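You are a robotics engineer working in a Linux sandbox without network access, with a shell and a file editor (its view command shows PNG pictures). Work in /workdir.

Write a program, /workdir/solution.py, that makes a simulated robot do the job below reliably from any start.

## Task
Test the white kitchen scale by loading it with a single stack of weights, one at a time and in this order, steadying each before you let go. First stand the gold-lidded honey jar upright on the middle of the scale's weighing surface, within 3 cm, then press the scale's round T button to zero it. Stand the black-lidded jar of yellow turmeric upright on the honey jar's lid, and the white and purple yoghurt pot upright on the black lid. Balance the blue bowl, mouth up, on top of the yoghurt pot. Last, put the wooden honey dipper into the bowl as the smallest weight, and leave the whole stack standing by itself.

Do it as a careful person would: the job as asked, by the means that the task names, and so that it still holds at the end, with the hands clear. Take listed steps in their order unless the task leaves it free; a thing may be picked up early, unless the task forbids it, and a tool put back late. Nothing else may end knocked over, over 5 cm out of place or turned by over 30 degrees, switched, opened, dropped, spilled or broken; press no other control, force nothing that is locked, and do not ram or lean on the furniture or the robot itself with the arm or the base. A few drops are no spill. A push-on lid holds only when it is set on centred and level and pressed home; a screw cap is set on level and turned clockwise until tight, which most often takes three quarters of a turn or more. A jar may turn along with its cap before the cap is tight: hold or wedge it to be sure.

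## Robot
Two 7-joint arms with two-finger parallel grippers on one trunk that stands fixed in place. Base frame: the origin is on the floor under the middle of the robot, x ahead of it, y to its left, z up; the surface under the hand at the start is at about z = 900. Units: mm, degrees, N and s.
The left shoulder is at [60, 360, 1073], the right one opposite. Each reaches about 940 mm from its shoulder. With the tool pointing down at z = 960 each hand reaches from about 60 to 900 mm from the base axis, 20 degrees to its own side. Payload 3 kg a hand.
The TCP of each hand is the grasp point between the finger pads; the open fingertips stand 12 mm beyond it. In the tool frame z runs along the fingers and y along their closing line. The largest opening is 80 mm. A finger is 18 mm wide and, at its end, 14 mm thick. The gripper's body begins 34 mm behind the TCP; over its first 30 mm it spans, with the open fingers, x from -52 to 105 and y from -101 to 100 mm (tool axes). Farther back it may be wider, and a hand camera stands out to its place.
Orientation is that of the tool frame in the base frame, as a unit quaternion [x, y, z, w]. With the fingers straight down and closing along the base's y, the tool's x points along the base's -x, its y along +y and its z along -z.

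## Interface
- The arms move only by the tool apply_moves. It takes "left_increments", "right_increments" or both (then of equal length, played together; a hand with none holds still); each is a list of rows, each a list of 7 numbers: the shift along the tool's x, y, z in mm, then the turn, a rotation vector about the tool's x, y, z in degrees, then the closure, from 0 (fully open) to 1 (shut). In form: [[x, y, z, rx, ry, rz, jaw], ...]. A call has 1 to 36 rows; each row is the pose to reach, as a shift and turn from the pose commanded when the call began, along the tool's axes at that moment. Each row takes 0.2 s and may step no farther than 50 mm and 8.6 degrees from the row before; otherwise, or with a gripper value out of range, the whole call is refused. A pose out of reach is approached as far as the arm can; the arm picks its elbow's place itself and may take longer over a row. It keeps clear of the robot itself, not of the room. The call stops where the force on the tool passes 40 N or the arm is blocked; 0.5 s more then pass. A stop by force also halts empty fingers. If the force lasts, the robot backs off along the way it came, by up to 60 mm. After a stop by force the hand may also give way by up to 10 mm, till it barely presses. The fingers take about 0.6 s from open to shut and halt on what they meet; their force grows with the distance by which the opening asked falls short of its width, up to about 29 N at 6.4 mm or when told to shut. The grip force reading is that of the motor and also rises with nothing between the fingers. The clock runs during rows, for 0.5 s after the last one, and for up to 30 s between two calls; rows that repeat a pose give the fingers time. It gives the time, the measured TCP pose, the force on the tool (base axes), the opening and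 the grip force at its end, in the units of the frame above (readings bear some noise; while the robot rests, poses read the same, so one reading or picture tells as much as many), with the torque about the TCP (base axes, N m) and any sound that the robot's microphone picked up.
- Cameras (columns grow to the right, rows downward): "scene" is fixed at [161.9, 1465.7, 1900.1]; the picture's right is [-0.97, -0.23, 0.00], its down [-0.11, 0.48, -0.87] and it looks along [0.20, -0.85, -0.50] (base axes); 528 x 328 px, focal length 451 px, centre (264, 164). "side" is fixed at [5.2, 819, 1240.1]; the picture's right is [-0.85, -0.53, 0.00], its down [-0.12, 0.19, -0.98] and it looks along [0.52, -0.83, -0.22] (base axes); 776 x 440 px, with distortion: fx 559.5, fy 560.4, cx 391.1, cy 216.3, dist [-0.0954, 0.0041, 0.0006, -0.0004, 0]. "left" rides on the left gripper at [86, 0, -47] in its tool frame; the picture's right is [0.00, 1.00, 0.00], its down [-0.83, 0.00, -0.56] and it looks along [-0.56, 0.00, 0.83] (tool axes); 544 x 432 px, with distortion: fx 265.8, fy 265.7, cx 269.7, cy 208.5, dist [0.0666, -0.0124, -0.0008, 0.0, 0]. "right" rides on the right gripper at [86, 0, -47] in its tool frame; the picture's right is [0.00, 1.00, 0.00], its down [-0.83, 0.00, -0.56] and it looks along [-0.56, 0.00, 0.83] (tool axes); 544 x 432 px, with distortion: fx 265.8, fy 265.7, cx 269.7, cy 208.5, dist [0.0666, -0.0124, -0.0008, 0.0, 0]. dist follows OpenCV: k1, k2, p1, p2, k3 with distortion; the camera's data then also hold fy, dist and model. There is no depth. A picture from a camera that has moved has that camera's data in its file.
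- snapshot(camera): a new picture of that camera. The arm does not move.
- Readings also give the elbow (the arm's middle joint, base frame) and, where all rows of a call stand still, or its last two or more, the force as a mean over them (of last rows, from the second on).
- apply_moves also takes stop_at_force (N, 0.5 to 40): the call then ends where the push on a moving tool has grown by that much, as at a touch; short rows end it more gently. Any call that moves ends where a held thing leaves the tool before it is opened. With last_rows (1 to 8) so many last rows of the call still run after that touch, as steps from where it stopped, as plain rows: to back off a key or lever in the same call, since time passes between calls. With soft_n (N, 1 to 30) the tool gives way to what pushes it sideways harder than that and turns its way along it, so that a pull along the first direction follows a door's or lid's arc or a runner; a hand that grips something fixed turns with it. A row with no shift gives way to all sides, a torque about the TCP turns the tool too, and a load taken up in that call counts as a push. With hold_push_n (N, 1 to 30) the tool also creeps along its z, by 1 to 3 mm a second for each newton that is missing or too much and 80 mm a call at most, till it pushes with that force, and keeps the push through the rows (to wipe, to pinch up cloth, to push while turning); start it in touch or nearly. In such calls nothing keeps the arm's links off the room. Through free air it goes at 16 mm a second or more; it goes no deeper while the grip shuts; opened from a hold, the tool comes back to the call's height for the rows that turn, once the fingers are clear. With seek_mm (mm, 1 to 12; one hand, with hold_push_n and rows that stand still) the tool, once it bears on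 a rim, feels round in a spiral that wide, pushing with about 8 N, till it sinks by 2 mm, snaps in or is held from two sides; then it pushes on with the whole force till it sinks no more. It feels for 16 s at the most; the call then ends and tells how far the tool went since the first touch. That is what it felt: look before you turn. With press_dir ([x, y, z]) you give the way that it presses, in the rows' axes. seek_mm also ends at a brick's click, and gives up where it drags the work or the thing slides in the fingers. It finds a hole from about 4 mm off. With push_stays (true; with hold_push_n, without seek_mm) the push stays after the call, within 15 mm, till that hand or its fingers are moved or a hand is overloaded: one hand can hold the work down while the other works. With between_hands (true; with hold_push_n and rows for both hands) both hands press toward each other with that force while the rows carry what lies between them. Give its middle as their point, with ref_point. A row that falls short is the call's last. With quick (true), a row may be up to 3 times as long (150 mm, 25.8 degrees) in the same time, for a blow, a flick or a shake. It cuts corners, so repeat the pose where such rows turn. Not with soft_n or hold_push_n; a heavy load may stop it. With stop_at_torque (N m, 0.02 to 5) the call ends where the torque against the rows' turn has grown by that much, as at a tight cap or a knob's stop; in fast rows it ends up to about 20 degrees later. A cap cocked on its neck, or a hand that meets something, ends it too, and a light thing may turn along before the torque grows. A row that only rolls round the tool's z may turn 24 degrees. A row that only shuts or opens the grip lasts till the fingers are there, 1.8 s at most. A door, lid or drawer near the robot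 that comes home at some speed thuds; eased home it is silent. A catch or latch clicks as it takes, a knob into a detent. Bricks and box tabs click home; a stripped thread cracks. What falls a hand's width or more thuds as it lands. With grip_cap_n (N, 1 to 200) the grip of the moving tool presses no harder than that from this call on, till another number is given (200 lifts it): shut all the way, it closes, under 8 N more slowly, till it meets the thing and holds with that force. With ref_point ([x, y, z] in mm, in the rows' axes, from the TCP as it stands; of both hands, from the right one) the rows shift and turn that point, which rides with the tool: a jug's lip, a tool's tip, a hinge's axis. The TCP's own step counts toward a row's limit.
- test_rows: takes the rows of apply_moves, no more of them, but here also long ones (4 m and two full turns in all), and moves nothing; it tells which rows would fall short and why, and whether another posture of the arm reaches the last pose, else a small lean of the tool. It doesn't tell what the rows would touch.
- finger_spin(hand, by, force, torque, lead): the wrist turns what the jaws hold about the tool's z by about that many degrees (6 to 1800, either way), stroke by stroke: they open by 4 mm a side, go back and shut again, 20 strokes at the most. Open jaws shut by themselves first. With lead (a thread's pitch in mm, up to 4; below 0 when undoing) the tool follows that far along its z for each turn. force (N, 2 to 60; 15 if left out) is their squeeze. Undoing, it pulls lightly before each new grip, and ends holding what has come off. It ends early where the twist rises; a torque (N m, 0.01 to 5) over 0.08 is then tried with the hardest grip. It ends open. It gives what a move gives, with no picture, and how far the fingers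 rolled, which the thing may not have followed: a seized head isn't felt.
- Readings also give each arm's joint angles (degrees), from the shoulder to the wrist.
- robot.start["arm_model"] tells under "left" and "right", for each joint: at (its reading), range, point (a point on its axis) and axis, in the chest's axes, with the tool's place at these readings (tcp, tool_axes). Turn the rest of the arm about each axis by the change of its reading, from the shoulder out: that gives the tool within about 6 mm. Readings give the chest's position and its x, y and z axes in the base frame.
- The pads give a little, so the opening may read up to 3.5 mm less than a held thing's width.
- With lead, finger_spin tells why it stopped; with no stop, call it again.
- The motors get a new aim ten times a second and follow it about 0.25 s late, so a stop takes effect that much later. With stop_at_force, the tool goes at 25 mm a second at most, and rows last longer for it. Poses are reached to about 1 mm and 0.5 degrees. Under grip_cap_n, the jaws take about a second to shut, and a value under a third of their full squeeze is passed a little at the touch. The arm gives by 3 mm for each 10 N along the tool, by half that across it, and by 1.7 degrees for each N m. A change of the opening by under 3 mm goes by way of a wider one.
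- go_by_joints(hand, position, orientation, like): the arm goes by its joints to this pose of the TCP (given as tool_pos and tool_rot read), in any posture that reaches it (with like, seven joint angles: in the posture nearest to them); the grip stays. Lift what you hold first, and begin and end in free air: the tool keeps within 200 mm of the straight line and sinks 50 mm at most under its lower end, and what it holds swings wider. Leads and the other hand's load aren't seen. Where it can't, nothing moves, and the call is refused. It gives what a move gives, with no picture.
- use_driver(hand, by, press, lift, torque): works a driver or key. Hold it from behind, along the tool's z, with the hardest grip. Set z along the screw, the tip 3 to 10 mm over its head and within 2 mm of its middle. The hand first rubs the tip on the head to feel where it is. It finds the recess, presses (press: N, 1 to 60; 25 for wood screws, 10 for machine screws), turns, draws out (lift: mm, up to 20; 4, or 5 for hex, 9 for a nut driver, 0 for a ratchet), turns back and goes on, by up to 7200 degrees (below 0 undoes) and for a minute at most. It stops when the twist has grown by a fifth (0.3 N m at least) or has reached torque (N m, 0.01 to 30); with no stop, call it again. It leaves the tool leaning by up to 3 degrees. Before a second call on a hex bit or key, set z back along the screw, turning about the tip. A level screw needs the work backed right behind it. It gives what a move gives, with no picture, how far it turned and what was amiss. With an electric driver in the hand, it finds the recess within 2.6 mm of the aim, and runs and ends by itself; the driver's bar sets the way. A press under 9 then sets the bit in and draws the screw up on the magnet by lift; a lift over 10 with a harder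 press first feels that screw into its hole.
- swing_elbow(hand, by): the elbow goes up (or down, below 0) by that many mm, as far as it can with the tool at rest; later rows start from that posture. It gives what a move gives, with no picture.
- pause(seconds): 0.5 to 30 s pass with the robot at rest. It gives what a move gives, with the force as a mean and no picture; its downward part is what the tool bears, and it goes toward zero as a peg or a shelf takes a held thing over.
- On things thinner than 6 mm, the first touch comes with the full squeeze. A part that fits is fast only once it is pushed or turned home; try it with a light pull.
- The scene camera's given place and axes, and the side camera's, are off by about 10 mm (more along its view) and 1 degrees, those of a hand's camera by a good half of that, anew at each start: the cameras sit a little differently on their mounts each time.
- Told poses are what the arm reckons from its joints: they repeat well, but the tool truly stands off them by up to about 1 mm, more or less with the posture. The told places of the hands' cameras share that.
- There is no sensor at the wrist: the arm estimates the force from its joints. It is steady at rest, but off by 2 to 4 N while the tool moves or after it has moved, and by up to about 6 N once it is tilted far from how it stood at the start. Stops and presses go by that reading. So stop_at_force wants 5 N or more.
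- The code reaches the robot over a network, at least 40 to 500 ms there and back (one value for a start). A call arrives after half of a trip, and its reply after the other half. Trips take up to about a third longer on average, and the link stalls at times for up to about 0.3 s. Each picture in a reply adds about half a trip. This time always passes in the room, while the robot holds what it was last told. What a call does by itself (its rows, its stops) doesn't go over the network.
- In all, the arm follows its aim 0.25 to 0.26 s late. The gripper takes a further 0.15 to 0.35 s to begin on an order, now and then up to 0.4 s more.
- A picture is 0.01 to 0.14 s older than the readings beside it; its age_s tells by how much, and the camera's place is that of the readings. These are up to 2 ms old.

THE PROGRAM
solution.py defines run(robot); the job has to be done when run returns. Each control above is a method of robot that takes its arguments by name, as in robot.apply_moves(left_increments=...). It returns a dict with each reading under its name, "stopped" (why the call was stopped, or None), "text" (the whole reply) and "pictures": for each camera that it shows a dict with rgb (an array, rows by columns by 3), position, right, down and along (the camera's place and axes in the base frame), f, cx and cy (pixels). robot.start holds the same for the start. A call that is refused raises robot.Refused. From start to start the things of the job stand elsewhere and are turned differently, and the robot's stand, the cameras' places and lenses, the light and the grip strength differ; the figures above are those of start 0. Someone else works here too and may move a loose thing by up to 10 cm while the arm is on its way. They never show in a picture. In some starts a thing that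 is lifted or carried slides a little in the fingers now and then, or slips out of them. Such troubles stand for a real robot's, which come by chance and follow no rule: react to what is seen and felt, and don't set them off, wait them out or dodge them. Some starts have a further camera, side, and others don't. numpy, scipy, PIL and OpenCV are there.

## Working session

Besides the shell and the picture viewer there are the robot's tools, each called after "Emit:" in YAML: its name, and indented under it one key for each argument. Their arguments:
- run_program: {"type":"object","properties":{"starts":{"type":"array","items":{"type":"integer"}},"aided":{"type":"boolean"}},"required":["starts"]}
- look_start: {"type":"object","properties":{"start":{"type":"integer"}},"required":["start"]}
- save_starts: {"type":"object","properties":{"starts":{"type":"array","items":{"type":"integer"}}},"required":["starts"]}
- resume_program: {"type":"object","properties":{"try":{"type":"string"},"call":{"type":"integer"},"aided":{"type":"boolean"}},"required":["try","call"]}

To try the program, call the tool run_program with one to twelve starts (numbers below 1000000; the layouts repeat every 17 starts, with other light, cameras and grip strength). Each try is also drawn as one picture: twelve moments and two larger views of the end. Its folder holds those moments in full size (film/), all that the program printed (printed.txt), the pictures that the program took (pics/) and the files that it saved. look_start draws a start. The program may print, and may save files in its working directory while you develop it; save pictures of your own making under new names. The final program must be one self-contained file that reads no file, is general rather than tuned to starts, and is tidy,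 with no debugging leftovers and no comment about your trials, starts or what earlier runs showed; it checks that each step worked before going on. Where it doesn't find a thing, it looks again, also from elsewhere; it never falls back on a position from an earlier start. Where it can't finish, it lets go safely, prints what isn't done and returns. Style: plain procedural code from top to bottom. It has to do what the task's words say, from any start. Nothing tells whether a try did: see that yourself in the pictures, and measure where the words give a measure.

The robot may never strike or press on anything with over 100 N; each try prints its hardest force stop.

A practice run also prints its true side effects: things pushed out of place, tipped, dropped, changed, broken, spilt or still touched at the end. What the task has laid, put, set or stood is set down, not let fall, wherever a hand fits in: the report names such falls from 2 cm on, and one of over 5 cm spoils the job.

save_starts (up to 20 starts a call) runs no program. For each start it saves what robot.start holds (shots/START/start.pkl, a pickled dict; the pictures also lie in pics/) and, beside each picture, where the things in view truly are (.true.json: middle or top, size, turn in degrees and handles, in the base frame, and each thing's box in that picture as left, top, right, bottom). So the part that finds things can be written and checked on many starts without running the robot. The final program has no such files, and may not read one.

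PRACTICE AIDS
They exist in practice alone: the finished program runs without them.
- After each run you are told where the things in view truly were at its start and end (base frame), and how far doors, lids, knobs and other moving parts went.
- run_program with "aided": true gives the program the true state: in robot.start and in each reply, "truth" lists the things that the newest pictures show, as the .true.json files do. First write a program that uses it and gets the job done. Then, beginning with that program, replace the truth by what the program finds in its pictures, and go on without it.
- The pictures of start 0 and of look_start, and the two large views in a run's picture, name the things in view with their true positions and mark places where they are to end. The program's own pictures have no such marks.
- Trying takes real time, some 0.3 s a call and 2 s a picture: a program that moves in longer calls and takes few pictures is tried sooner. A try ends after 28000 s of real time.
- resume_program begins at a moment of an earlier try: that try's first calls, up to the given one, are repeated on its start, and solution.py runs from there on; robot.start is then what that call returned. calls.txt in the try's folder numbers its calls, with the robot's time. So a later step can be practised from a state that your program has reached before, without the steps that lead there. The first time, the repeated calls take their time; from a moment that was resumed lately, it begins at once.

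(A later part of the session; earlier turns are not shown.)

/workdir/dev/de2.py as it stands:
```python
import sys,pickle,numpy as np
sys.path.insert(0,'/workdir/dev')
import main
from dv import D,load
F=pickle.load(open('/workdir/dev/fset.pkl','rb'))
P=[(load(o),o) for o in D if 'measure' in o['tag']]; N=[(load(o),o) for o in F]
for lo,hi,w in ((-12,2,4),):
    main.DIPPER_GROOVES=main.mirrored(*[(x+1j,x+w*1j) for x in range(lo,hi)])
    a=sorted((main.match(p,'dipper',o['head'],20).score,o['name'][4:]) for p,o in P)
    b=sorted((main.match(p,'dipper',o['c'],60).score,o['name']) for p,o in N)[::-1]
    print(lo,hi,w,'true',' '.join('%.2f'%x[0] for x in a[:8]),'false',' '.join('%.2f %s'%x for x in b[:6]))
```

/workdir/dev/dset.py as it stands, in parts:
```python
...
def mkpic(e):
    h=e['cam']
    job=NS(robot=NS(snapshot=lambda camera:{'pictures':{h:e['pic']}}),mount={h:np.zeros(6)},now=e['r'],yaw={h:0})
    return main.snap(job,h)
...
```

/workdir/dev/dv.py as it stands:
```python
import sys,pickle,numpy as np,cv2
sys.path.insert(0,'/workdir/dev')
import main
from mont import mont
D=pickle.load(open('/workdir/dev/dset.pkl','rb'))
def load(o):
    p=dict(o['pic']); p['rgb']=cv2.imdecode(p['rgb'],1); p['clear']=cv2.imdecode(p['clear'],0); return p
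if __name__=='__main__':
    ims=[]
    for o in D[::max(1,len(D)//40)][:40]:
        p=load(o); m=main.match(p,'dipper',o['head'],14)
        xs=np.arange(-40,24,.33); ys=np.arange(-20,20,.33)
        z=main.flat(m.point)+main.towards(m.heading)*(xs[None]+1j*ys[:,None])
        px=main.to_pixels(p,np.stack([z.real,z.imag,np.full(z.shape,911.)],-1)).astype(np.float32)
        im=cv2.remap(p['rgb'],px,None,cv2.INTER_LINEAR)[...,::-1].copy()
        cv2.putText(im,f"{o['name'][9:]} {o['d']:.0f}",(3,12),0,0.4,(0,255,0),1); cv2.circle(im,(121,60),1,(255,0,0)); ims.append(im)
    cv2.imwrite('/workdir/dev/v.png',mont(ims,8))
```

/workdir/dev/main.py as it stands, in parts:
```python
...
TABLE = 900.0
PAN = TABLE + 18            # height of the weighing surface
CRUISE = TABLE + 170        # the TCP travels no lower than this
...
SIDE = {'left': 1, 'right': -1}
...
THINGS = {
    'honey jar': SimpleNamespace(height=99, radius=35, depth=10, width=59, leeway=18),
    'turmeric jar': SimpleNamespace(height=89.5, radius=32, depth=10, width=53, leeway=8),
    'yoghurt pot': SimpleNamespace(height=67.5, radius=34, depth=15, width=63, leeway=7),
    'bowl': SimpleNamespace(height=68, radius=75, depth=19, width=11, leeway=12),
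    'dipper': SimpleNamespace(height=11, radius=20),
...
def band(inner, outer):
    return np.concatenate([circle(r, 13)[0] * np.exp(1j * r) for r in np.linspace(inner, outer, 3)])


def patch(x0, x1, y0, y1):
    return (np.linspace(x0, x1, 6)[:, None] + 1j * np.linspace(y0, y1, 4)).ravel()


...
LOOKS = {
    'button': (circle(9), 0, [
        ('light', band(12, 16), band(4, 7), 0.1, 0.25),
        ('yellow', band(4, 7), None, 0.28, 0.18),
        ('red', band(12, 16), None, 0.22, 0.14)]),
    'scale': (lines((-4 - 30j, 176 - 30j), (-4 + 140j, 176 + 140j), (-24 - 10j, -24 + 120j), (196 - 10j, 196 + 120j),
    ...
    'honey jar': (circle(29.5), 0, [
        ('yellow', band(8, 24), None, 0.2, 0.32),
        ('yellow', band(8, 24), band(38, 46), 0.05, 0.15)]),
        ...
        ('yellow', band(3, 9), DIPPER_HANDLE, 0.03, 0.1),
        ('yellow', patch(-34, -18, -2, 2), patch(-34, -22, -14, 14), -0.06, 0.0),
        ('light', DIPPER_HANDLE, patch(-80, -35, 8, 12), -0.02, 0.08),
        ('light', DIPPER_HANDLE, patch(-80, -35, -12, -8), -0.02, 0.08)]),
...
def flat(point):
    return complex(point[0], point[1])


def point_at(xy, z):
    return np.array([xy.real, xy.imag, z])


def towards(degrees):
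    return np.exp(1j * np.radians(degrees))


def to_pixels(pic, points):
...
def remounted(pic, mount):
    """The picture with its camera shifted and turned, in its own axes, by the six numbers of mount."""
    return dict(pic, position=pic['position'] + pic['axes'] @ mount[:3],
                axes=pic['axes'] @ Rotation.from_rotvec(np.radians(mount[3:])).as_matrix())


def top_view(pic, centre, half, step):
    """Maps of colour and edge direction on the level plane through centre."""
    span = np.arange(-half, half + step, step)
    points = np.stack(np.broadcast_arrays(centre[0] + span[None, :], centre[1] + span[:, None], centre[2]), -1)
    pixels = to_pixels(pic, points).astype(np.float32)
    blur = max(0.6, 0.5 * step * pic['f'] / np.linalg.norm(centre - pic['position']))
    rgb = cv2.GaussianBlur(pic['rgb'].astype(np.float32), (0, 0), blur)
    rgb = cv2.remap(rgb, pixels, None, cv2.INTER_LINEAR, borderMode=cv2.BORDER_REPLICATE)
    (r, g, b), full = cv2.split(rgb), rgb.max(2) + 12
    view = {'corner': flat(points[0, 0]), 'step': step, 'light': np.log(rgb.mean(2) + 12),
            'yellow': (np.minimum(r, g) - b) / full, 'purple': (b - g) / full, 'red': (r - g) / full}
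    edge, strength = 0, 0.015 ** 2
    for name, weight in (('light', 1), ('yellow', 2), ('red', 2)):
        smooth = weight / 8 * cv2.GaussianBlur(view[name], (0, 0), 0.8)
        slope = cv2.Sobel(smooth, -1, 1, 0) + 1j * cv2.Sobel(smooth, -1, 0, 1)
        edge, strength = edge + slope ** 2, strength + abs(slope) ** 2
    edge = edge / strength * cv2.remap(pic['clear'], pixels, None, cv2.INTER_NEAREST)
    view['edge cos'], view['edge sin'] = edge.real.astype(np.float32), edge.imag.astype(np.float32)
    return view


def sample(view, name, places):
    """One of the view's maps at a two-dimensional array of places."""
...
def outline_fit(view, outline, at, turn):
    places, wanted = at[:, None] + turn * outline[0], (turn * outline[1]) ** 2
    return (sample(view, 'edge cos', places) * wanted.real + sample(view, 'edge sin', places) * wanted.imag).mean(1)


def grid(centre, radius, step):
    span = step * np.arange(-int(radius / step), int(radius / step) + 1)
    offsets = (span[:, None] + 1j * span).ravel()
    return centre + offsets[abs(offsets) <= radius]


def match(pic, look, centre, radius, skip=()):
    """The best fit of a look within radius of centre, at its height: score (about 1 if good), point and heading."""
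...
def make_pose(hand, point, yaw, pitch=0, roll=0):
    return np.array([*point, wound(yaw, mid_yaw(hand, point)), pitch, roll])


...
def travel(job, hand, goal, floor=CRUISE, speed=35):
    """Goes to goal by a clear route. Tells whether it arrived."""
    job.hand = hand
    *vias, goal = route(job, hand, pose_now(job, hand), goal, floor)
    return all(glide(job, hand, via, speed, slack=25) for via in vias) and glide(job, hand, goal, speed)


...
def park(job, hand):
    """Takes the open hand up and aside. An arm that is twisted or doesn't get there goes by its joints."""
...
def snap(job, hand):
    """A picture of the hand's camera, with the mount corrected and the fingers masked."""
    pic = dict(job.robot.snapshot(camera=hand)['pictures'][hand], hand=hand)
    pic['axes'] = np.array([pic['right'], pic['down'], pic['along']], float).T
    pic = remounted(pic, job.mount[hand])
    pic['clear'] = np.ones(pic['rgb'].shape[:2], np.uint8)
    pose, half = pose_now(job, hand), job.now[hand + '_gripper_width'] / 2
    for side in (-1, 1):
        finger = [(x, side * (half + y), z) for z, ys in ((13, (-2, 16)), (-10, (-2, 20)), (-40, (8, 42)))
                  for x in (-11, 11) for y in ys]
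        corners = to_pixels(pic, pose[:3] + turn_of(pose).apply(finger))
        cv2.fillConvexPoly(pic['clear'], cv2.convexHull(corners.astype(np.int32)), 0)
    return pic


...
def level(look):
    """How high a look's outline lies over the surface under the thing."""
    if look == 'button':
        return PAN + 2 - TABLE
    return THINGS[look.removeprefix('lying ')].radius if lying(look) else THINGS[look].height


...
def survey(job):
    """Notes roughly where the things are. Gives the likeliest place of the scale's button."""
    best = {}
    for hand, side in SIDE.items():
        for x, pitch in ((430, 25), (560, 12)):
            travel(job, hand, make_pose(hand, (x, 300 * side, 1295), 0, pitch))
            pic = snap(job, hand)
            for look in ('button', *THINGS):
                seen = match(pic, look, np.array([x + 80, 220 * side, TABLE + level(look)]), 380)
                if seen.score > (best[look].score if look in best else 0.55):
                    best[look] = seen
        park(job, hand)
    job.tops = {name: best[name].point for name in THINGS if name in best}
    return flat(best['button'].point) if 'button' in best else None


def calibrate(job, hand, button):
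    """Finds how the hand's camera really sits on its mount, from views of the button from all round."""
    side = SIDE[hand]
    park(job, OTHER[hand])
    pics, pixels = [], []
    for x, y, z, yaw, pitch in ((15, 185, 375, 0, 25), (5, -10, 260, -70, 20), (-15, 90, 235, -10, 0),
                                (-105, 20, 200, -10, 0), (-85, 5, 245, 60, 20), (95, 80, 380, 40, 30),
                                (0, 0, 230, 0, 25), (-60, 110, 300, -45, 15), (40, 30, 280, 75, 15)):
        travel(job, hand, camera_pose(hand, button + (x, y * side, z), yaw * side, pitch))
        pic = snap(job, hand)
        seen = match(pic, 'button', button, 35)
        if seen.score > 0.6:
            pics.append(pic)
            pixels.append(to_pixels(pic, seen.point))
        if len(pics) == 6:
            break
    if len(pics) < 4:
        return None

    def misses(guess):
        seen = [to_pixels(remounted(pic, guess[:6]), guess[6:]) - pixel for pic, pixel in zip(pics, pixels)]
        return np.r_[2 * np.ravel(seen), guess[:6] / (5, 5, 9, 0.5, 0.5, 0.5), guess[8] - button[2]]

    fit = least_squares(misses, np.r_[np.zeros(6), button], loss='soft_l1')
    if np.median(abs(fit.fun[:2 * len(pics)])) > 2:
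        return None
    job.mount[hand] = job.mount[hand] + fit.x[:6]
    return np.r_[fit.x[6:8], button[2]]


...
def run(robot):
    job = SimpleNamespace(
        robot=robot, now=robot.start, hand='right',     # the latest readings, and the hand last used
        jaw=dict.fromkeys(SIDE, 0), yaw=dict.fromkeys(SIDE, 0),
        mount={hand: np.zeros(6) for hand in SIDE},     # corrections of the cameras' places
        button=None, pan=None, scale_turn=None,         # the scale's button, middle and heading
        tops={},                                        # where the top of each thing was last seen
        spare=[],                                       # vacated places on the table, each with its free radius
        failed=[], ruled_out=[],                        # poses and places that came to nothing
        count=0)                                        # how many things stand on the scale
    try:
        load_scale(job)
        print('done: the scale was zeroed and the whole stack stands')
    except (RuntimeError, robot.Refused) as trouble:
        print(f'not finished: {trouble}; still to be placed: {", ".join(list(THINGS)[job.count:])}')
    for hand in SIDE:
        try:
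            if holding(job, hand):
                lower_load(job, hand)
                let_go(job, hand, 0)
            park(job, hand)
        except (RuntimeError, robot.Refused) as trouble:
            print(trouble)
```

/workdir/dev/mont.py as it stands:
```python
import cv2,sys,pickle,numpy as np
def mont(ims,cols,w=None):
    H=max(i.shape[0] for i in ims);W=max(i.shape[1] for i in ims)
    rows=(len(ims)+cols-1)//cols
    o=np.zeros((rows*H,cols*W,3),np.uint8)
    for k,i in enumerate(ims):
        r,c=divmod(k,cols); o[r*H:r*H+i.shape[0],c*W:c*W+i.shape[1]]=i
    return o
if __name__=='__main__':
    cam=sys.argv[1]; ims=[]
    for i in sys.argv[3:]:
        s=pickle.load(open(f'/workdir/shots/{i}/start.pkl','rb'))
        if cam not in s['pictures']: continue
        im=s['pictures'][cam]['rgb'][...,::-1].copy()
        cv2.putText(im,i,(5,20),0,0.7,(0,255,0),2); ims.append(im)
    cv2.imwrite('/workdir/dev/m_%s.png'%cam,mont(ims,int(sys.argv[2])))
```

View /workdir/dev/v.png

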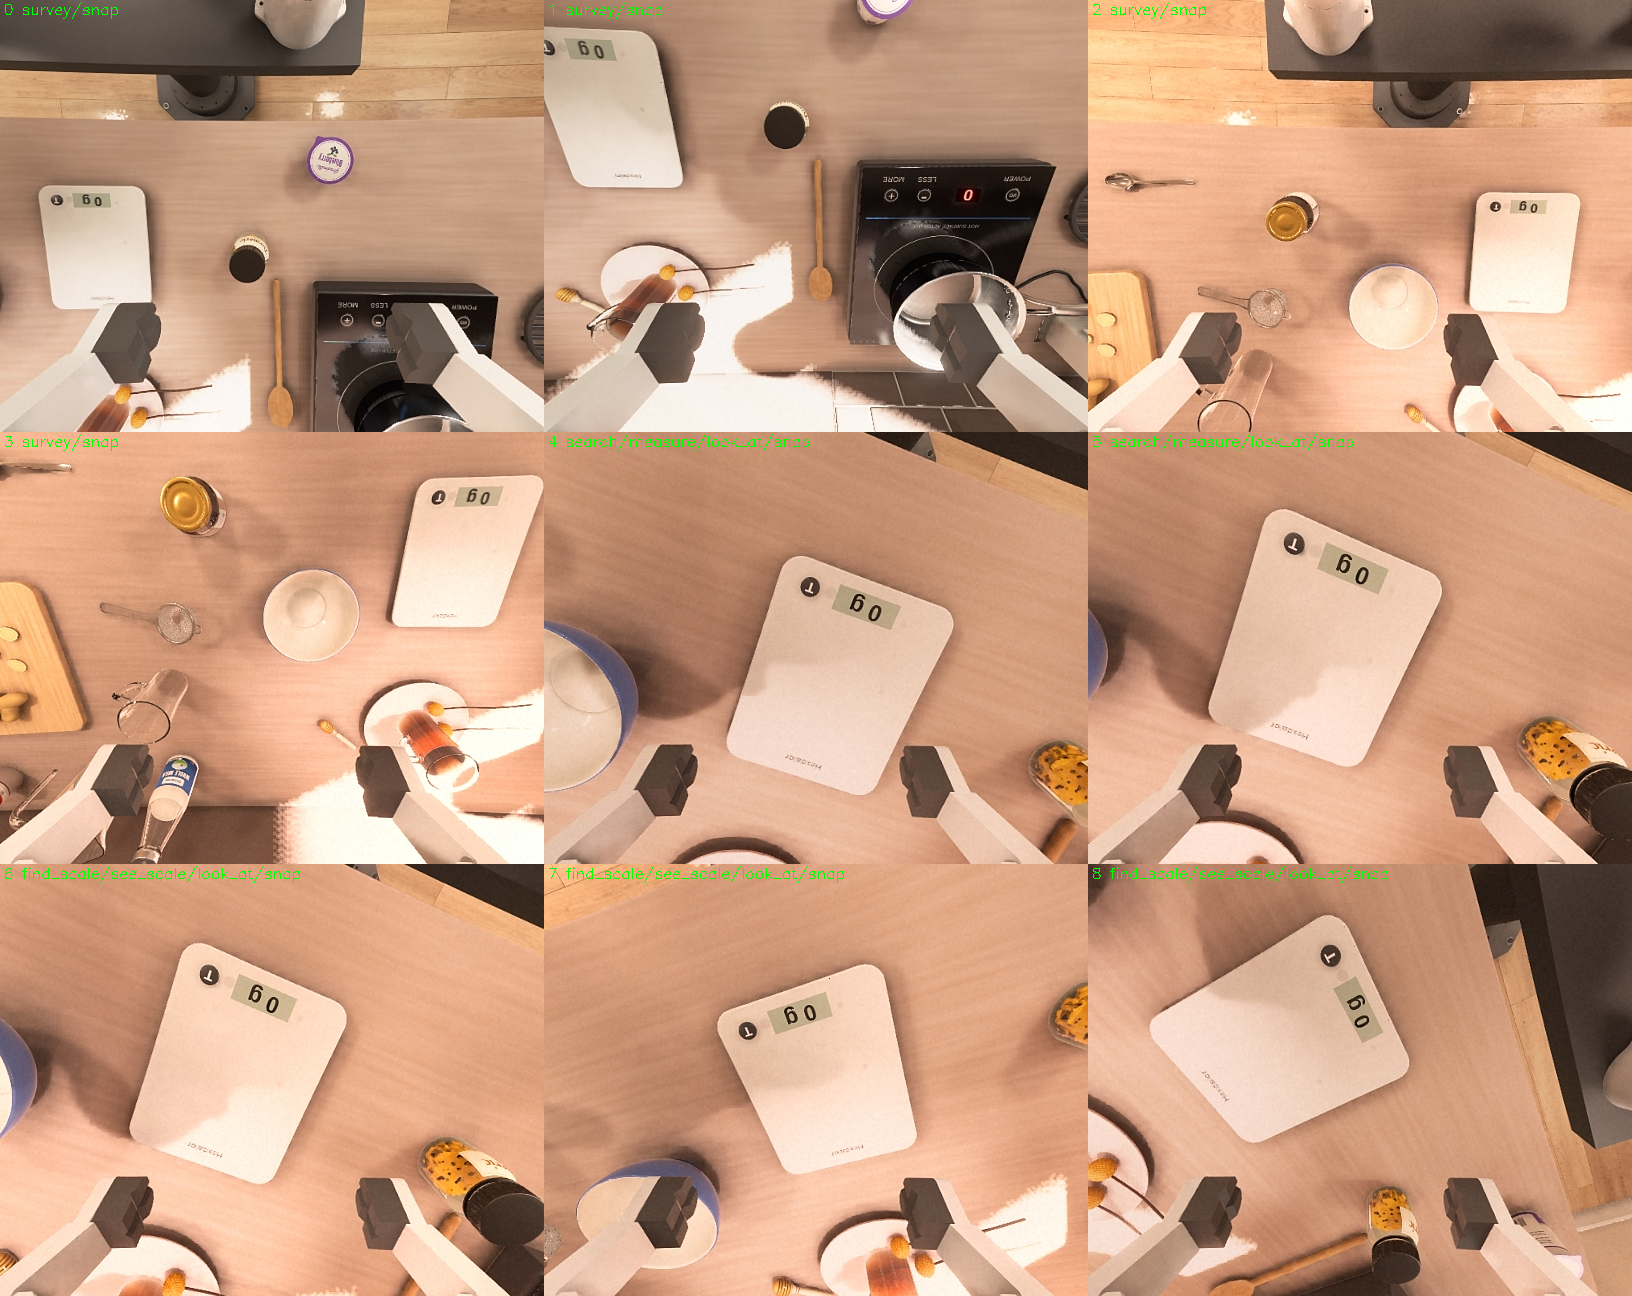

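```bash
cd /workdir; ls shots | wc -l; cat > dev/cset.py <<'E'
"""all logged near pictures, with the true place of each look found by outline alone"""
import sys,pickle,glob,numpy as np,cv2,os
sys.path.insert(0,'/workdir/dev')
import main
from dset import mkpic
KEY={'button':'kitchen scale tare button','honey jar':'lid','turmeric jar':'black jar lid','yoghurt pot':'yoghurt pot','bowl':'cereal bowl','dipper':'honey dipper'}
DZ={'button':1,'honey jar':7,'turmeric jar':7.5,'yoghurt pot':33.5,'bowl':34,'dipper':3}
os.makedirs('/workdir/dev/cs',exist_ok=True)
done=set(); out=[]
for f in sorted(glob.glob('/workdir/runs/*/log.pkl'))[::-1]:
    st=f.split('start')[1].split('/')[0]
    if st in done: continue
    L=pickle.load(open(f,'rb'))
    if not L or not isinstance(L[0],dict) or 'survey' not in L[0].get('tag',''): continue
    done.add(st); run=[]
    for i,e in enumerate(L[:60]):
        if e['cam']+'_tool_rot' not in e['r']: continue
        pic=mkpic(e); items=[]
        for look,k in KEY.items():
            t=[t for t in e['truth'] or [] if t['name']==k and t.get('size',[99])[0]>(10 if look in('button','dipper') else 50) and t.get('tilt',0)<8]
            if look=='honey jar': t=[x for x in t if x['centre'][2]<1020]
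            if not t: continue
            t=t[0]; c=np.array(t['centre'],float)+[0,0,DZ[look]]; turn=1
            if look=='dipper':
                if c[2]>920: continue
                turn=main.towards(t['yaw']); c=main.point_at(main.flat(c)+38*turn,911)
            px=main.to_pixels(pic,c[None])[0]; d=np.linalg.norm(c-pic['position'])
            if 'survey' in e['tag']:
                if not(40<px[0]<504 and 35<px[1]<290): continue
            elif 'still' in e['tag']:
                if d>175 or look=='button': continue
            elif np.hypot(px[0]-270,px[1]-150)>(130 if look=='button' else 105) or d>400: continue
            v=main.top_view(pic,c,140,1); at=main.grid(main.flat(c),13,1); o=main.outline_fit(v,main.LOOKS[look][0],at,turn)
            if o.max()>0.55: items.append((look,main.point_at(at[o.argmax()],c[2]),turn,float(o.max())))
        pic['rgb']=cv2.imencode('.png',pic['rgb'])[1]; pic['clear']=cv2.imencode('.png',pic['clear'])[1]
        if items or 'survey' in e['tag']: run.append(dict(name=f'{st}#{i}',pic=pic,tag=e['tag'],cam=e['cam'],items=items))
    pickle.dump(run,open(f'/workdir/dev/cs/{st}.pkl','wb'))
print(len(done),sorted(map(int,done)))
E
time python3 dev/cset.py
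cat > dev/ce.py <<'E'
import sys,pickle,glob,numpy as np,cv2
sys.path.insert(0,'/workdir/dev')
import main
np.set_printoptions(precision=3,suppress=True,linewidth=220)
def load(o):
    p=dict(o['pic']); p['rgb']=cv2.imdecode(p['rgb'],1); p['clear']=cv2.imdecode(p['clear'],0); return p
def table(pics):
    xs=main.grid(550+0j,600,8); xs=xs[(xs.real>330)&(xs.real<800)]; P=np.stack([xs.real,xs.imag,np.full(len(xs),900.)],-1); c=[]
    for p in pics:
        px=main.to_pixels(p,P).astype(int); px=px[(px[:,0]>=0)&(px[:,0]<544)&(px[:,1]>=0)&(px[:,1]<300)]
        c.append(p['rgb'][px[:,1],px[:,0]].astype(float)+1)
    c=np.vstack(c); c=c[(c.max(1)<245)&(c.max(1)>70)]
    return np.median(c/c[:,1:2],axis=0),np.median(c[:,1])
if __name__=='__main__':
    T=[]
    for f in sorted(glob.glob('/workdir/dev/cs/*.pkl')):
        run=pickle.load(open(f,'rb'))
        for h in('left','right'):
            r,g=table([load(o) for o in run if o['cam']==h and 'survey' in o['tag']]); T.append((r[0],r[2],g,f.split('/')[-1][:-4]+h[0]))
    T.sort(); print(np.percentile([t[:3] for t in T],[0,5,25,50,75,95,100],axis=0)); print(' '.join('%.2f/%.2f/%.0f %s |'%t for t in T))
E
python3 dev/ce.py
```

```text
57
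52 [0, 1, 2, 3, 4, 5, 6, 7, 8, 9, 10, 11, 12, 13, 15, 100, 113, 116, 118, 120, 123, 130, 139, 140, 141, 142, 143, 144, 145, 146, 147, 148, 149, 150, 151, 152, 153, 154, 155, 156, 157, 306, 308, 309, 315, 316, 317, 318, 319, 320, 321, 322]
[[  1.086   0.781  91.   ]
 [  1.129   0.806 124.15 ]
 [  1.173   0.83  155.   ]
 [  1.197   0.849 170.5  ]
 [  1.236   0.87  180.   ]
 [  1.277   0.894 190.85 ]
 [  1.391   0.94  204.   ]]
1.09/0.94/174 147r | 1.10/0.90/202 149l | 1.11/0.89/180 150r | 1.12/0.89/173 139l | 1.12/0.88/204 144l | 1.13/0.87/174 13l | 1.13/0.90/189 142r | 1.13/0.87/184 151l | 1.13/0.89/190 118l | 1.13/0.86/186 155r | 1.13/0.87/201 148l | 1.14/0.90/185 8l | 1.14/0.88/179 4l | 1.14/0.89/174 123l | 1.15/0.88/168 146l | 1.15/0.86/187 308l | 1.15/0.89/182 100l | 1.15/0.86/175 321r | 1.16/0.85/190 139r | 1.16/0.88/169 141r | 1.16/0.86/186 151r | 1.16/0.89/178 6r | 1.17/0.86/178 116l | 1.17/0.86/183 321l | 1.17/0.86/180 317r | 1.17/0.88/155 145l | 1.17/0.89/183 157l | 1.17/0.89/191 118r | 1.17/0.84/190 154l | 1.17/0.87/173 142l | 1.18/0.87/173 157r | 1.18/0.85/183 5l | 1.18/0.84/186 1l | 1.18/0.84/154 2l | 1.18/0.86/163 320l | 1.18/0.89/178 140l | 1.18/0.84/193 155l | 1.18/0.88/164 4r | 1.18/0.85/196 149r | 1.18/0.87/181 150l | 1.19/0.90/156 9r | 1.19/0.86/124 3r | 1.19/0.85/143 144r | 1.19/0.86/164 156r | 1.19/0.83/148 143r | 1.19/0.84/171 152r | 1.19/0.84/184 319l | 1.19/0.81/154 12l | 1.19/0.86/169 141l | 1.19/0.89/176 100r | 1.20/0.86/178 308r | 1.20/0.87/152 146r | 1.20/0.85/166 10r | 1.20/0.84/164 316l | 1.20/0.87/170 8r | 1.20/0.83/167 148r | 1.20/0.86/100 130l | 1.20/0.83/176 318l | 1.20/0.84/164 7r | 1.21/0.83/167 320r | 1.21/0.88/110 309r | 1.21/0.83/132 11r | 1.21/0.83/156 12r | 1.21/0.85/179 10l | 1.22/0.81/149 143l | 1.22/0.82/143 154r | 1.22/0.83/160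 5r | 1.22/0.81/181 306l | 1.23/0.89/137 9l | 1.23/0.83/179 116r | 1.23/0.82/162 140r | 1.23/0.85/177 153l | 1.23/0.82/187 13r | 1.23/0.86/163 6l | 1.23/0.85/177 15l | 1.23/0.85/171 319r | 1.23/0.83/158 318r | 1.24/0.84/141 0l | 1.24/0.84/156 152l | 1.24/0.83/175 147l | 1.24/0.84/172 15r | 1.24/0.83/147 153r | 1.24/0.82/163 2r | 1.25/0.82/148 322r | 1.25/0.85/111 120r | 1.25/0.84/152 113r | 1.25/0.83/158 156l | 1.25/0.78/179 1r | 1.25/0.83/172 317l | 1.26/0.82/155 315l | 1.26/0.78/168 316r | 1.26/0.84/183 123r | 1.26/0.85/158 145r | 1.26/0.80/125 0r | 1.27/0.83/150 322l | 1.27/0.81/174 306r | 1.27/0.81/155 11l | 1.28/0.84/130 113l | 1.28/0.86/137 7l | 1.28/0.82/133 130r | 1.29/0.83/91 120l | 1.29/0.82/132 3l | 1.37/0.79/160 315r | 1.39/0.80/123 309l |
real	1m12.528s
user	1m9.179s
sys	0m2.461s
```

```bash
cd /workdir; cat > dev/ce2.py <<'E'
import sys,pickle,glob,numpy as np,cv2
sys.path.insert(0,'/workdir/dev')
import main
from ce import load,table
V={}
for f in sorted(glob.glob('/workdir/dev/cs/*.pkl')):
    run=pickle.load(open(f,'rb'))
    gain={h:np.array([1.2,1,0.85])/table([load(o) for o in run if o['cam']==h and 'survey' in o['tag']])[0] for h in('left','right')}
    for o in run:
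        if 'survey' in o['tag']: continue
        p=load(o)
        for mode in (0,1):
            q=dict(p,rgb=p['rgb']*gain[o['cam']]**mode)
            for look,c,turn,s in o['items']:
                v=main.top_view(q,c,115,2); a=np.array([[main.flat(c)]])
                vals=[float(main.sample(v,n,a+turn*ar).mean()-(0 if le is None else main.sample(v,n,a+turn*le).mean())) for n,ar,le,_,_ in main.LOOKS[look][2]]
                V.setdefault((look,mode),[]).append((vals,o['name']+o['cam'][0]))
for (look,mode),rows in sorted(V.items()):
    A=np.array([r[0] for r in rows]); T=main.LOOKS[look][2]
    fit=np.prod([np.clip((A[:,i]-t[3])/(t[4]-t[3]),0,1) for i,t in enumerate(T)],axis=0)
    print(look,['raw','bal'][mode],len(A),'worst',' '.join(f'{fit[i]:.2f} {rows[i][1]}' for i in np.argsort(fit)[:6]))
    for i,t in enumerate(T): print('     ',t[0],t[2] is not None,t[3:],np.percentile(A[:,i],[0,2,50,98,100]).round(2))
E
time python3 dev/ce2.py
```

```text
bowl raw 220 worst 0.88 315#46r 1.00 0#42r 1.00 0#48l 1.00 0#47l 1.00 0#58r 1.00 1#40r
      red False (0.22, 0.15) [-0.03 -0.    0.06  0.12  0.16]
      yellow False (0.3, 0.2) [-0.04  0.    0.09  0.14  0.15]
bowl bal 220 worst 1.00 0#42r 1.00 0#47l 1.00 0#48l 1.00 0#49l 1.00 0#58r 1.00 1#40r
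      red False (0.22, 0.15) [-0.02  0.01  0.06  0.09  0.09]
      yellow False (0.3, 0.2) [0.   0.02 0.09 0.13 0.14]
button raw 692 worst 0.55 315#22r 0.67 315#23r 0.69 315#39r 0.69 315#40r 0.69 315#45r 0.69 315#44r
      light True (0.1, 0.25) [0.37 0.56 0.78 0.89 0.92]
      yellow False (0.28, 0.18) [-0.04 -0.02  0.07  0.12  0.13]
      red False (0.22, 0.14) [-0.04 -0.02  0.05  0.16  0.18]
button bal 692 worst 1.00 0#5l 1.00 0#7l 1.00 0#8l 1.00 0#10r 1.00 0#12r 1.00 0#13r
      light True (0.1, 0.25) [0.37 0.56 0.78 0.89 0.92]
      yellow False (0.28, 0.18) [-0.03  0.02  0.07  0.1   0.14]
      red False (0.22, 0.14) [-0.11 -0.06  0.05  0.1   0.13]
dipper raw 150 worst 0.44 141#40r 0.52 5#49r 0.58 147#41r 0.68 151#44r 0.75 321#46r 0.78 120#36r
      yellow True (0.06, 0.14) [0.13 0.17 0.22 0.27 0.31]
      yellow False (0.49, 0.37) [0.22 0.29 0.33 0.35 0.36]
      yellow True (0.03, 0.1) [0.14 0.15 0.22 0.31 0.35]
      yellow True (-0.06, 0.0) [-0.03 -0.02  0.04  0.09  0.09]
      light True (-0.02, 0.08) [0.09 0.16 0.27 0.57 1.02]
      light True (-0.02, 0.08) [0.06 0.12 0.28 0.5  0.56]
dipper bal 150 worst 0.45 141#40r 0.45 5#49r 0.72 151#44r 0.78 120#36r 0.78 321#46r 0.85 321#45r
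      yellow True (0.06, 0.14) [0.13 0.18 0.22 0.26 0.27]
      yellow False (0.49, 0.37) [0.24 0.29 0.33 0.35 0.36]
      yellow True (0.03, 0.1) [0.14 0.17 0.22 0.29 0.37]
      yellow True (-0.06, 0.0) [-0.03 -0.01  0.04  0.09  0.1 ]
      light True (-0.02, 0.08) [0.09 0.16 0.27 0.57 1.02]
      light True (-0.02, 0.08) [0.06 0.12 0.28 0.51 0.56]
honey jar raw 241 worst 0.00 130#44l 0.50 118#25r 0.63 4#55r 0.72 150#26r 0.75 139#43l 0.79 123#21r
      yellow False (0.2, 0.32) [0.13 0.29 0.39 0.41 0.43]
      yellow True (0.05, 0.15) [0.09 0.2  0.28 0.35 0.4 ]
honey jar bal 241 worst 0.00 130#44l 0.61 4#55r 0.69 118#25r 0.70 123#21r 0.74 139#43l 0.75 0#56r
      yellow False (0.2, 0.32) [0.13 0.29 0.39 0.41 0.45]
      yellow True (0.05, 0.15) [0.08 0.23 0.28 0.35 0.41]
turmeric jar raw 177 worst 0.00 0#57r 0.09 4#55r 0.27 144#48r 0.75 120#25l 0.97 120#26l 0.98 15#31l
      light True (0.03, 0.3) [0.22 0.36 0.99 1.54 1.6 ]
      yellow False (0.28, 0.2) [0.02 0.05 0.11 0.15 0.31]
      red False (0.37, 0.25) [0.06 0.09 0.17 0.25 0.3 ]
turmeric jar bal 177 worst 0.00 0#57r 0.00 4#55r 0.30 144#48r 0.74 120#25l 0.80 149#40l 0.84 151#31l
      light True (0.03, 0.3) [0.23 0.36 0.99 1.54 1.6 ]
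      yellow False (0.28, 0.2) [0.03 0.04 0.12 0.15 0.3 ]
      red False (0.37, 0.25) [0.06 0.09 0.17 0.26 0.27]
yoghurt pot raw 187 worst 0.00 123#28l 0.00 154#38l 0.00 154#48l 0.37 118#32l 0.79 154#49l 0.84 308#29l
      purple True (0.03, 0.1) [-0.04  0.08  0.25  0.34  0.35]
      purple False (-0.04, 0.04) [-0.01  0.08  0.17  0.25  0.27]
yoghurt pot bal 187 worst 0.00 123#28l 0.00 154#38l 0.00 154#48l 0.24 118#32l 0.80 154#49l 0.80 308#29l
      purple True (0.03, 0.1) [-0.04  0.08  0.25  0.35  0.37]
      purple False (-0.04, 0.04) [0.   0.06 0.16 0.24 0.28]
real	0m34.730s
user	0m34.604s
sys	0m0.242s
```

```bash
cd /workdir; cat > dev/ce3.py <<'E'
import sys,pickle,glob,numpy as np,cv2
sys.path.insert(0,'/workdir/dev')
import main
from ce import load
from mont import mont
ims=[]
for n in sys.argv[1:]:
    o=[o for o in pickle.load(open(f"/workdir/dev/cs/{n.split('#')[0]}.pkl",'rb')) if o['name']==n][0]; p=load(o); im=p['rgb'][...,::-1].copy()
    for look,c,_,s in o['items']:
        px=main.to_pixels(p,c[None])[0].astype(int); cv2.putText(im,look[:3],tuple(px.tolist()),0,0.5,(255,0,0),1)
    im=cv2.resize(im,None,fx=.7,fy=.7,interpolation=cv2.INTER_AREA); cv2.putText(im,n+' '+o['tag'],(3,12),0,0.45,(0,255,0),1); ims.append(im)
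cv2.imwrite('/workdir/dev/v.png',mont(ims,4))
E
python3 dev/ce3.py 130#44 118#25 150#26 139#43 123#21 0#57 4#55 144#48 123#28 154#38 154#48 118#32 141#40 5#49 151#44 321#46
cat > dev/ce4.py <<'E'
import sys,pickle,glob,numpy as np,cv2
sys.path.insert(0,'/workdir/dev')
import main
from main import band,sample
from ce import load,table
np.set_printoptions(precision=2,suppress=True,linewidth=220)
A={};B={}
for f in sorted(glob.glob('/workdir/dev/cs/*.pkl')):
    run=pickle.load(open(f,'rb'))
    gain={h:np.array([1.2,1,0.85])/table([load(o) for o in run if o['cam']==h and 'survey' in o['tag']])[0] for h in('left','right')}
    for o in run:
        for look,c,turn,s in o['items']:
            if look!='button': continue
            p=load(o); p['rgb']=p['rgb']*gain[o['cam']]
            v=main.top_view(p,c,115,2)
            def feats(m):
                a=np.array([[main.flat(m.point)]]); F=lambda n,ar:float(sample(v,n,a+ar).mean())
                return [m.score,F('light',band(12,16))-F('light',band(4,7)),F('light',band(12,15))-F('light',band(19,23)),F('yellow',band(12,15))-F('yellow',band(19,23)),F('red',band(12,15))-F('red',band(19,23))]
            k='survey' in o['tag']
            A.setdefault(k,[]).append(feats(main.match(p,'button',c,5)))
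            m=main.match(p,'button',c+[0,55,0],28)
            if m.score>0.45: B.setdefault(k,[]).append(feats(m))
for k in A:
    print('survey' if k else 'near',len(A[k]),len(B.get(k,[]))); print(np.percentile(A[k],[0,1,5,50,95,100],axis=0)); print(np.percentile(B[k],[0,5,50,95,99,100],axis=0))
E
python3 dev/ce4.py
```

```text
survey 130 130
[[ 0.7   0.26 -0.05 -0.06 -0.03]
 [ 0.79  0.33 -0.04 -0.05 -0.02]
 [ 0.89  0.47 -0.04 -0.   -0.  ]
 [ 0.94  0.63 -0.02  0.    0.  ]
 [ 0.96  0.79  0.01  0.01  0.01]
 [ 0.97  0.84  0.08  0.02  0.02]]
[[ 0.45  0.18 -0.1  -0.   -0.03]
 [ 0.8   0.28 -0.08  0.01 -0.03]
 [ 0.85  0.36 -0.04  0.03 -0.01]
 [ 0.88  0.47 -0.    0.03 -0.  ]
 [ 0.89  0.5   0.01  0.04  0.01]
 [ 0.9   0.5   0.02  0.06  0.01]]
near 692 691
[[ 0.69  0.4  -0.06 -0.09 -0.04]
 [ 0.91  0.54 -0.05 -0.   -0.01]
 [ 0.94  0.63 -0.04 -0.   -0.  ]
 [ 0.97  0.78 -0.02  0.    0.01]
 [ 0.97  0.86 -0.    0.01  0.01]
 [ 0.98  0.92  0.12  0.03  0.02]]
[[ 0.62  0.22 -0.21 -0.01 -0.03]
 [ 0.79  0.29 -0.1   0.01 -0.02]
 [ 0.85  0.37 -0.06  0.03 -0.01]
 [ 0.89  0.47  0.01  0.03  0.  ]
 [ 0.9   0.5   0.04  0.04  0.01]
 [ 0.91  0.55  0.1   0.06  0.02]]
```

View /workdir/dev/v.png

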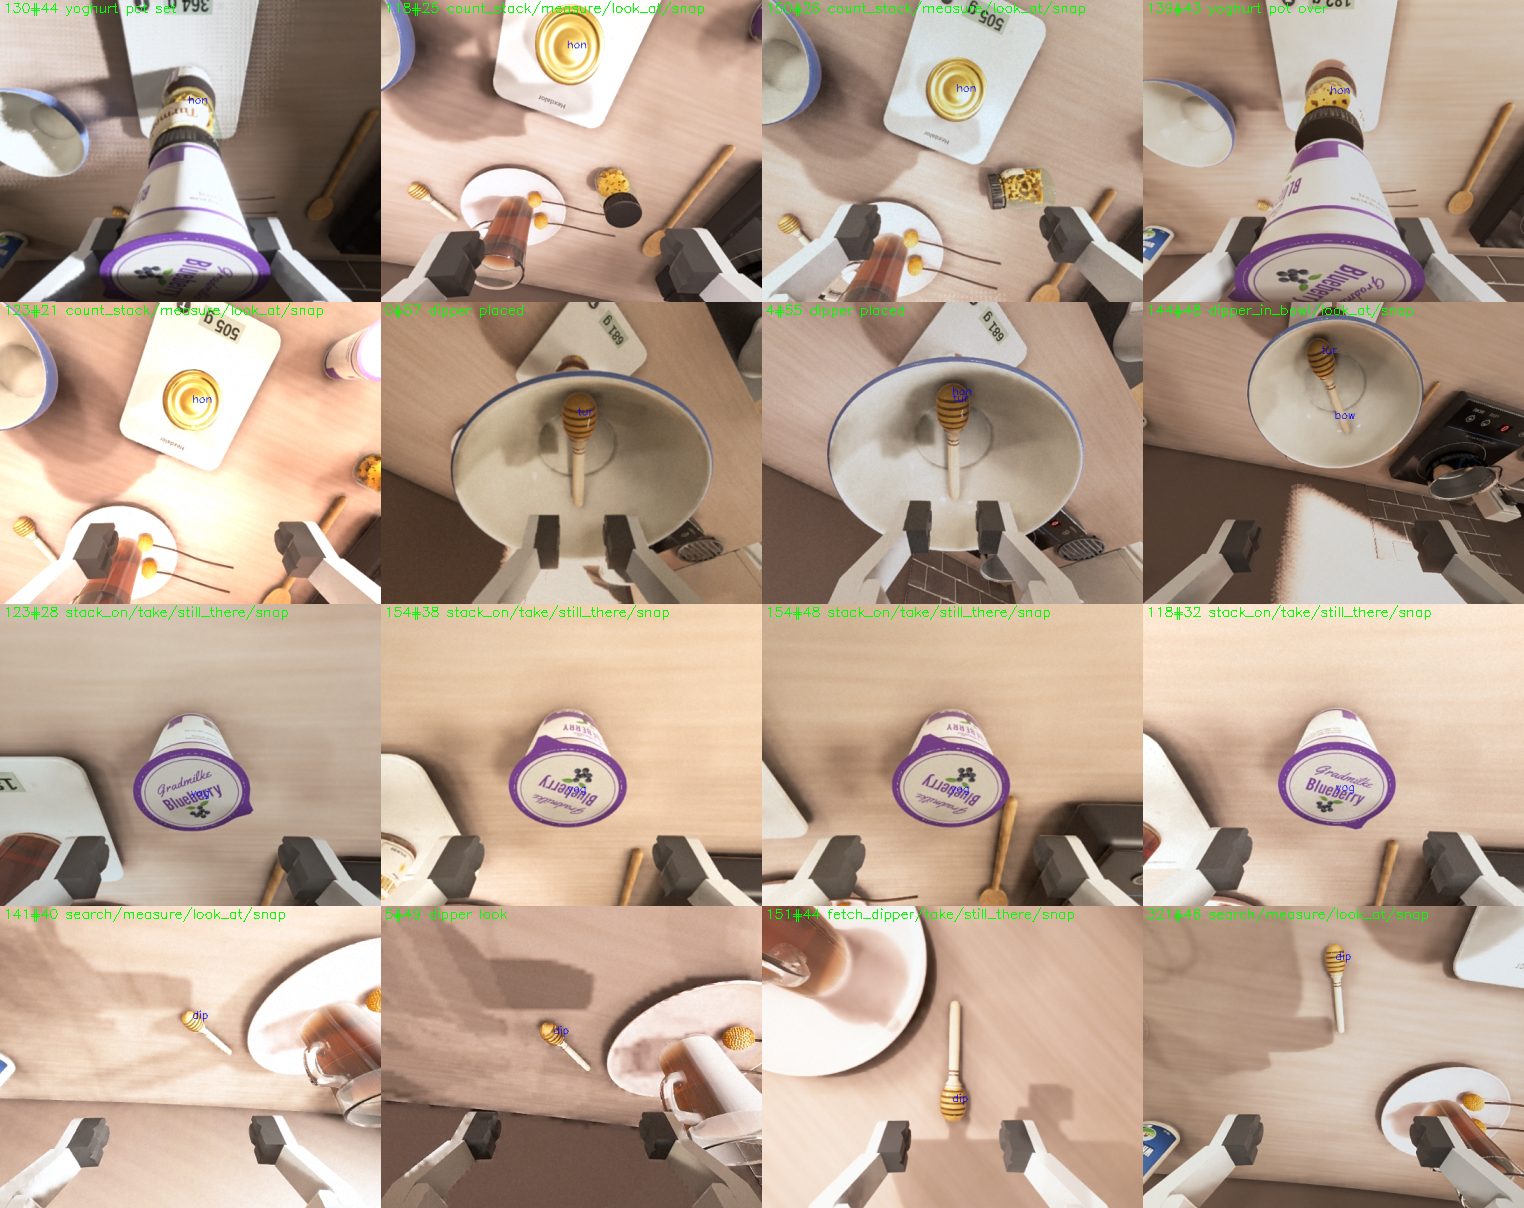

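```bash
cd /workdir; python3 - <<'E'
s=open('dev/main.py').read()
def rep(a,b):
    global s
    assert s.count(a)==1,(a,s.count(a)); s=s.replace(a,b)
rep("""        ('yellow', patch(-34, -18, -2, 2), patch(-34, -22, -14, 14), -0.06, 0.0),
""","")
rep("""        ('light', band(12, 16), band(4, 7), 0.1, 0.25),
        ('yellow', band(4, 7), None, 0.28, 0.18),""","""        ('light', band(12, 16), band(4, 7), -0.3, 0.7),
        ('yellow', band(4, 7), None, 0.28, 0.18),""")
rep("('yellow', band(8, 24), None, 0.2, 0.32),","('yellow', band(8, 24), None, 0.15, 0.26),")
rep("""PAN = TABLE + 18 ""","""WOOD = np.array([1.2, 1, 0.85])     # the worktop's red, green and blue, against which pictures are balanced
PAN = TABLE + 18 """)
rep("""    rgb = cv2.GaussianBlur(pic['rgb'].astype(np.float32), (0, 0), blur)
""","""    rgb = cv2.GaussianBlur((pic['rgb'] * pic['gains']).astype(np.float32), (0, 0), blur)
""")
rep("""def top_view(pic, centre, half, step):""",'''def colour_gains(pics):
    """The gains for red, green and blue that give the worktop in these pictures its known colour."""
    places = grid(565 + 0j, 235, 8)
    places = np.concatenate([places + 250j * side for side in (-1, 0, 1)])
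    points = np.stack([places.real, places.imag, np.full(len(places), TABLE)], -1)
    colours = np.vstack([cv2.remap(pic['rgb'], to_pixels(pic, points).astype(np.float32)[None], None,
                                   cv2.INTER_NEAREST)[0] for pic in pics]).astype(float)
    colours = colours[(colours.min(1) > 30) & (colours.max(1) < 245)]
    return WOOD / np.median(colours / colours[:, 1:2], axis=0) if len(colours) > 300 else np.ones(3)


def top_view(pic, centre, half, step):''')
rep("""['pictures'][hand], hand=hand)""","""['pictures'][hand], gains=job.gains[hand])""")
rep("""    \"\"\"Notes roughly where the things are. Gives the likeliest place of the scale's button.\"\"\"
    best = {}
    for hand, side in SIDE.items():
        for x, pitch in ((430, 25), (560, 12)):
            travel(job, hand, make_pose(hand, (x, 300 * side, 1295), 0, pitch))
            pic = snap(job, hand)
            for look in ('button', *THINGS):
                seen = match(pic, look, np.array([x + 80, 220 * side, TABLE + level(look)]), 380)
                if seen.score > (best[look].score if look in best else 0.55):
                    best[look] = seen
        park(job, hand)
""","""    \"\"\"Balances the cameras' colours and notes roughly where things are. Gives the likeliest place of the button.\"\"\"
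    best = {}
    for hand, side in SIDE.items():
        pics = {}
        for x, pitch in ((430, 25), (560, 12)):
            travel(job, hand, make_pose(hand, (x, 300 * side, 1295), 0, pitch))
            pics[x + 80 + 220j * side] = snap(job, hand)
        park(job, hand)
        job.gains[hand] = colour_gains(pics.values())
        for xy, pic in pics.items():
            for look in ('button', *THINGS):
                seen = match(dict(pic, gains=job.gains[hand]), look, point_at(xy, TABLE + level(look)), 380)
                if seen.score > (best[look].score if look in best else 0.55):
                    best[look] = seen
""")
rep("""        mount={hand: np.zeros(6) for hand in SIDE},     # corrections of the cameras' places
""","""        mount={hand: np.zeros(6) for hand in SIDE},     # corrections of the cameras' places
        gains={hand: np.ones(3) for hand in SIDE},      # and of their colours
""")
rep("""    pics, pixels = [], []
""","""    views = []
""")
rep("""            pics.append(pic)
            pixels.append(to_pixels(pic, seen.point))
        if len(pics) == 6:
            break
    if len(pics) < 4:
        return None

    def misses(guess):
        seen = [to_pixels(remounted(pic, guess[:6]), guess[6:]) - pixel for pic, pixel in zip(pics, pixels)]
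        return np.r_[2 * np.ravel(seen), guess[:6] / (5, 5, 9, 0.5, 0.5, 0.5), guess[8] - button[2]]

    fit = least_squares(misses, np.r_[np.zeros(6), button], loss='soft_l1')
    if np.median(abs(fit.fun[:2 * len(pics)])) > 2:
        return None
    job.mount[hand] = job.mount[hand] + fit.x[:6]
    return np.r_[fit.x[6:8], button[2]]
""","""            views.append((pic, to_pixels(pic, seen.point)))
        if len(views) == 6:
            break

    def misses(guess):
        seen = [to_pixels(remounted(pic, guess[:6]), guess[6:]) - pixel for pic, pixel in views]
        return np.r_[2 * np.ravel(seen), guess[:6] / (5, 5, 9, 0.5, 0.5, 0.5), guess[8] - button[2]]

    while len(views) >= 4:
        fit = least_squares(misses, np.r_[np.zeros(6), button], loss='soft_l1')
        pixels_off = np.linalg.norm(fit.fun[:2 * len(views)].reshape(-1, 2), axis=1) / 2
        if pixels_off.max() < 4:
            job.mount[hand] = job.mount[hand] + fit.x[:6]
            return np.r_[fit.x[6:8], button[2]]
        del views[pixels_off.argmax()]
    return None
""")
open('dev/main.py','w').write(s)
E
grep -n "pic\['hand'\]" dev/main.py; sed -i "s/now=e\['r'\],yaw={h:0})/now=e['r'],yaw={h:0},gains={h:np.ones(3)})/" dev/dset.py; sed -i "s/p=dict(o\['pic'\]);/p=dict(o['pic'],gains=np.ones(3));/" dev/dv.py dev/ce.py
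python3 dev/de2.py
cat > dev/ce5.py <<'E'
import sys,pickle,glob,numpy as np,cv2
sys.path.insert(0,'/workdir/dev')
import main
from ce import load,table
from scipy.optimize import least_squares
np.set_printoptions(precision=2,suppress=True,linewidth=220)
S={};G=[];RES=[]
for f in sorted(glob.glob('/workdir/dev/cs/*.pkl')):
    run=pickle.load(open(f,'rb')); gain={}
    for h in('left','right'):
        ps=[load(o) for o in run if o['cam']==h and 'survey' in o['tag']]; gain[h]=main.colour_gains(ps); G.append(gain[h]*table(ps)[0])
    views={'left':[],'right':[]}
    for o in run:
        p=dict(load(o),gains=gain[o['cam']])
        for look,c,turn,s in o['items']:
            k=o['tag'].split('/')
            if 'survey' in k: kind,r='survey',200
            elif 'calibrate' in k and look=='button': kind,r='calib',60
            elif 'see_scale' in k and look=='button': kind,r='scale',120
            elif 'measure' in k and np.linalg.norm(c[:2]-p['position'][:2])<120 and look!='button': kind,r='measure',100
            elif 'still_there' in k: kind,r='hover',14
            else: continue
            m=main.match(p,look,c,r); ok=np.linalg.norm(m.point-c)<12
            S.setdefault((kind,look),[]).append((m.score if ok else -m.score,o['name']))
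            if kind=='calib' and len(views[o['cam']])<6: views[o['cam']].append((p,main.to_pixels(p,m.point))); button=c
    for h,V in views.items():
        if len(V)<6: continue
        def misses(guess):
            seen=[main.to_pixels(main.remounted(pic,guess[:6]),guess[6:])-pixel for pic,pixel in V]
            return np.r_[2*np.ravel(seen),guess[:6]/(5,5,9,.5,.5,.5),guess[8]-920]
        fit=least_squares(misses,np.r_[np.zeros(6),button],loss='soft_l1'); RES.append(np.linalg.norm(fit.fun[:12].reshape(-1,2),axis=1).max()/2)
print(np.percentile(G,[0,50,100],axis=0)); print('worst px',len(RES),np.percentile(RES,[0,50,90,100]))
for k,v in sorted(S.items()): v.sort(); print(k,len(v),'med %.2f'%v[len(v)//2][0],' '.join('%.2f %s'%x for x in v[:6]))
E
time python3 dev/ce5.py
```

```text
-12 2 4 true 0.68 0.73 0.74 0.75 0.75 0.75 0.76 0.80 false 0.70 026_start150#31 0.70 018_start120#65 0.67 021_start120#38 0.63 015_start120#31 0.63 018_start120#38 0.60 022_start120#31
[[1.19 1.   0.81]
 [1.21 1.   0.84]
 [1.26 1.   0.86]]Traceback (most recent call last):
  File "/workdir/dev/ce5.py", line 32, in <module>
    print(np.percentile(G,[0,50,100],axis=0)); print('worst px',len(RES),np.percentile(RES,[0,50,90,100]))
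                                                                         ~~~~~~~~~~~~~^^^^^^^^^^^^^^^^^^^
    return _quantile_unchecked(
        a, q, axis, out, overwrite_input, method, keepdims, weights)
    return _ureduce(a,
                    func=_quantile_ureduce_func,
    ...<5 lines>...
                    overwrite_input=overwrite_input,
                    method=method)
    r = func(a, **kwargs)
    result = _quantile(arr,
                       quantiles=q,
    ...<2 lines>...
                       out=out,
                       weights=wgt)
    slices_having_nans = np.isnan(arr[-1, ...])
                                  ~~~^^^^^^^^^
IndexError: index -1 is out of bounds for axis 0 with size 0

real	1m40.487s
user	1m32.734s
sys	0m6.524s
```

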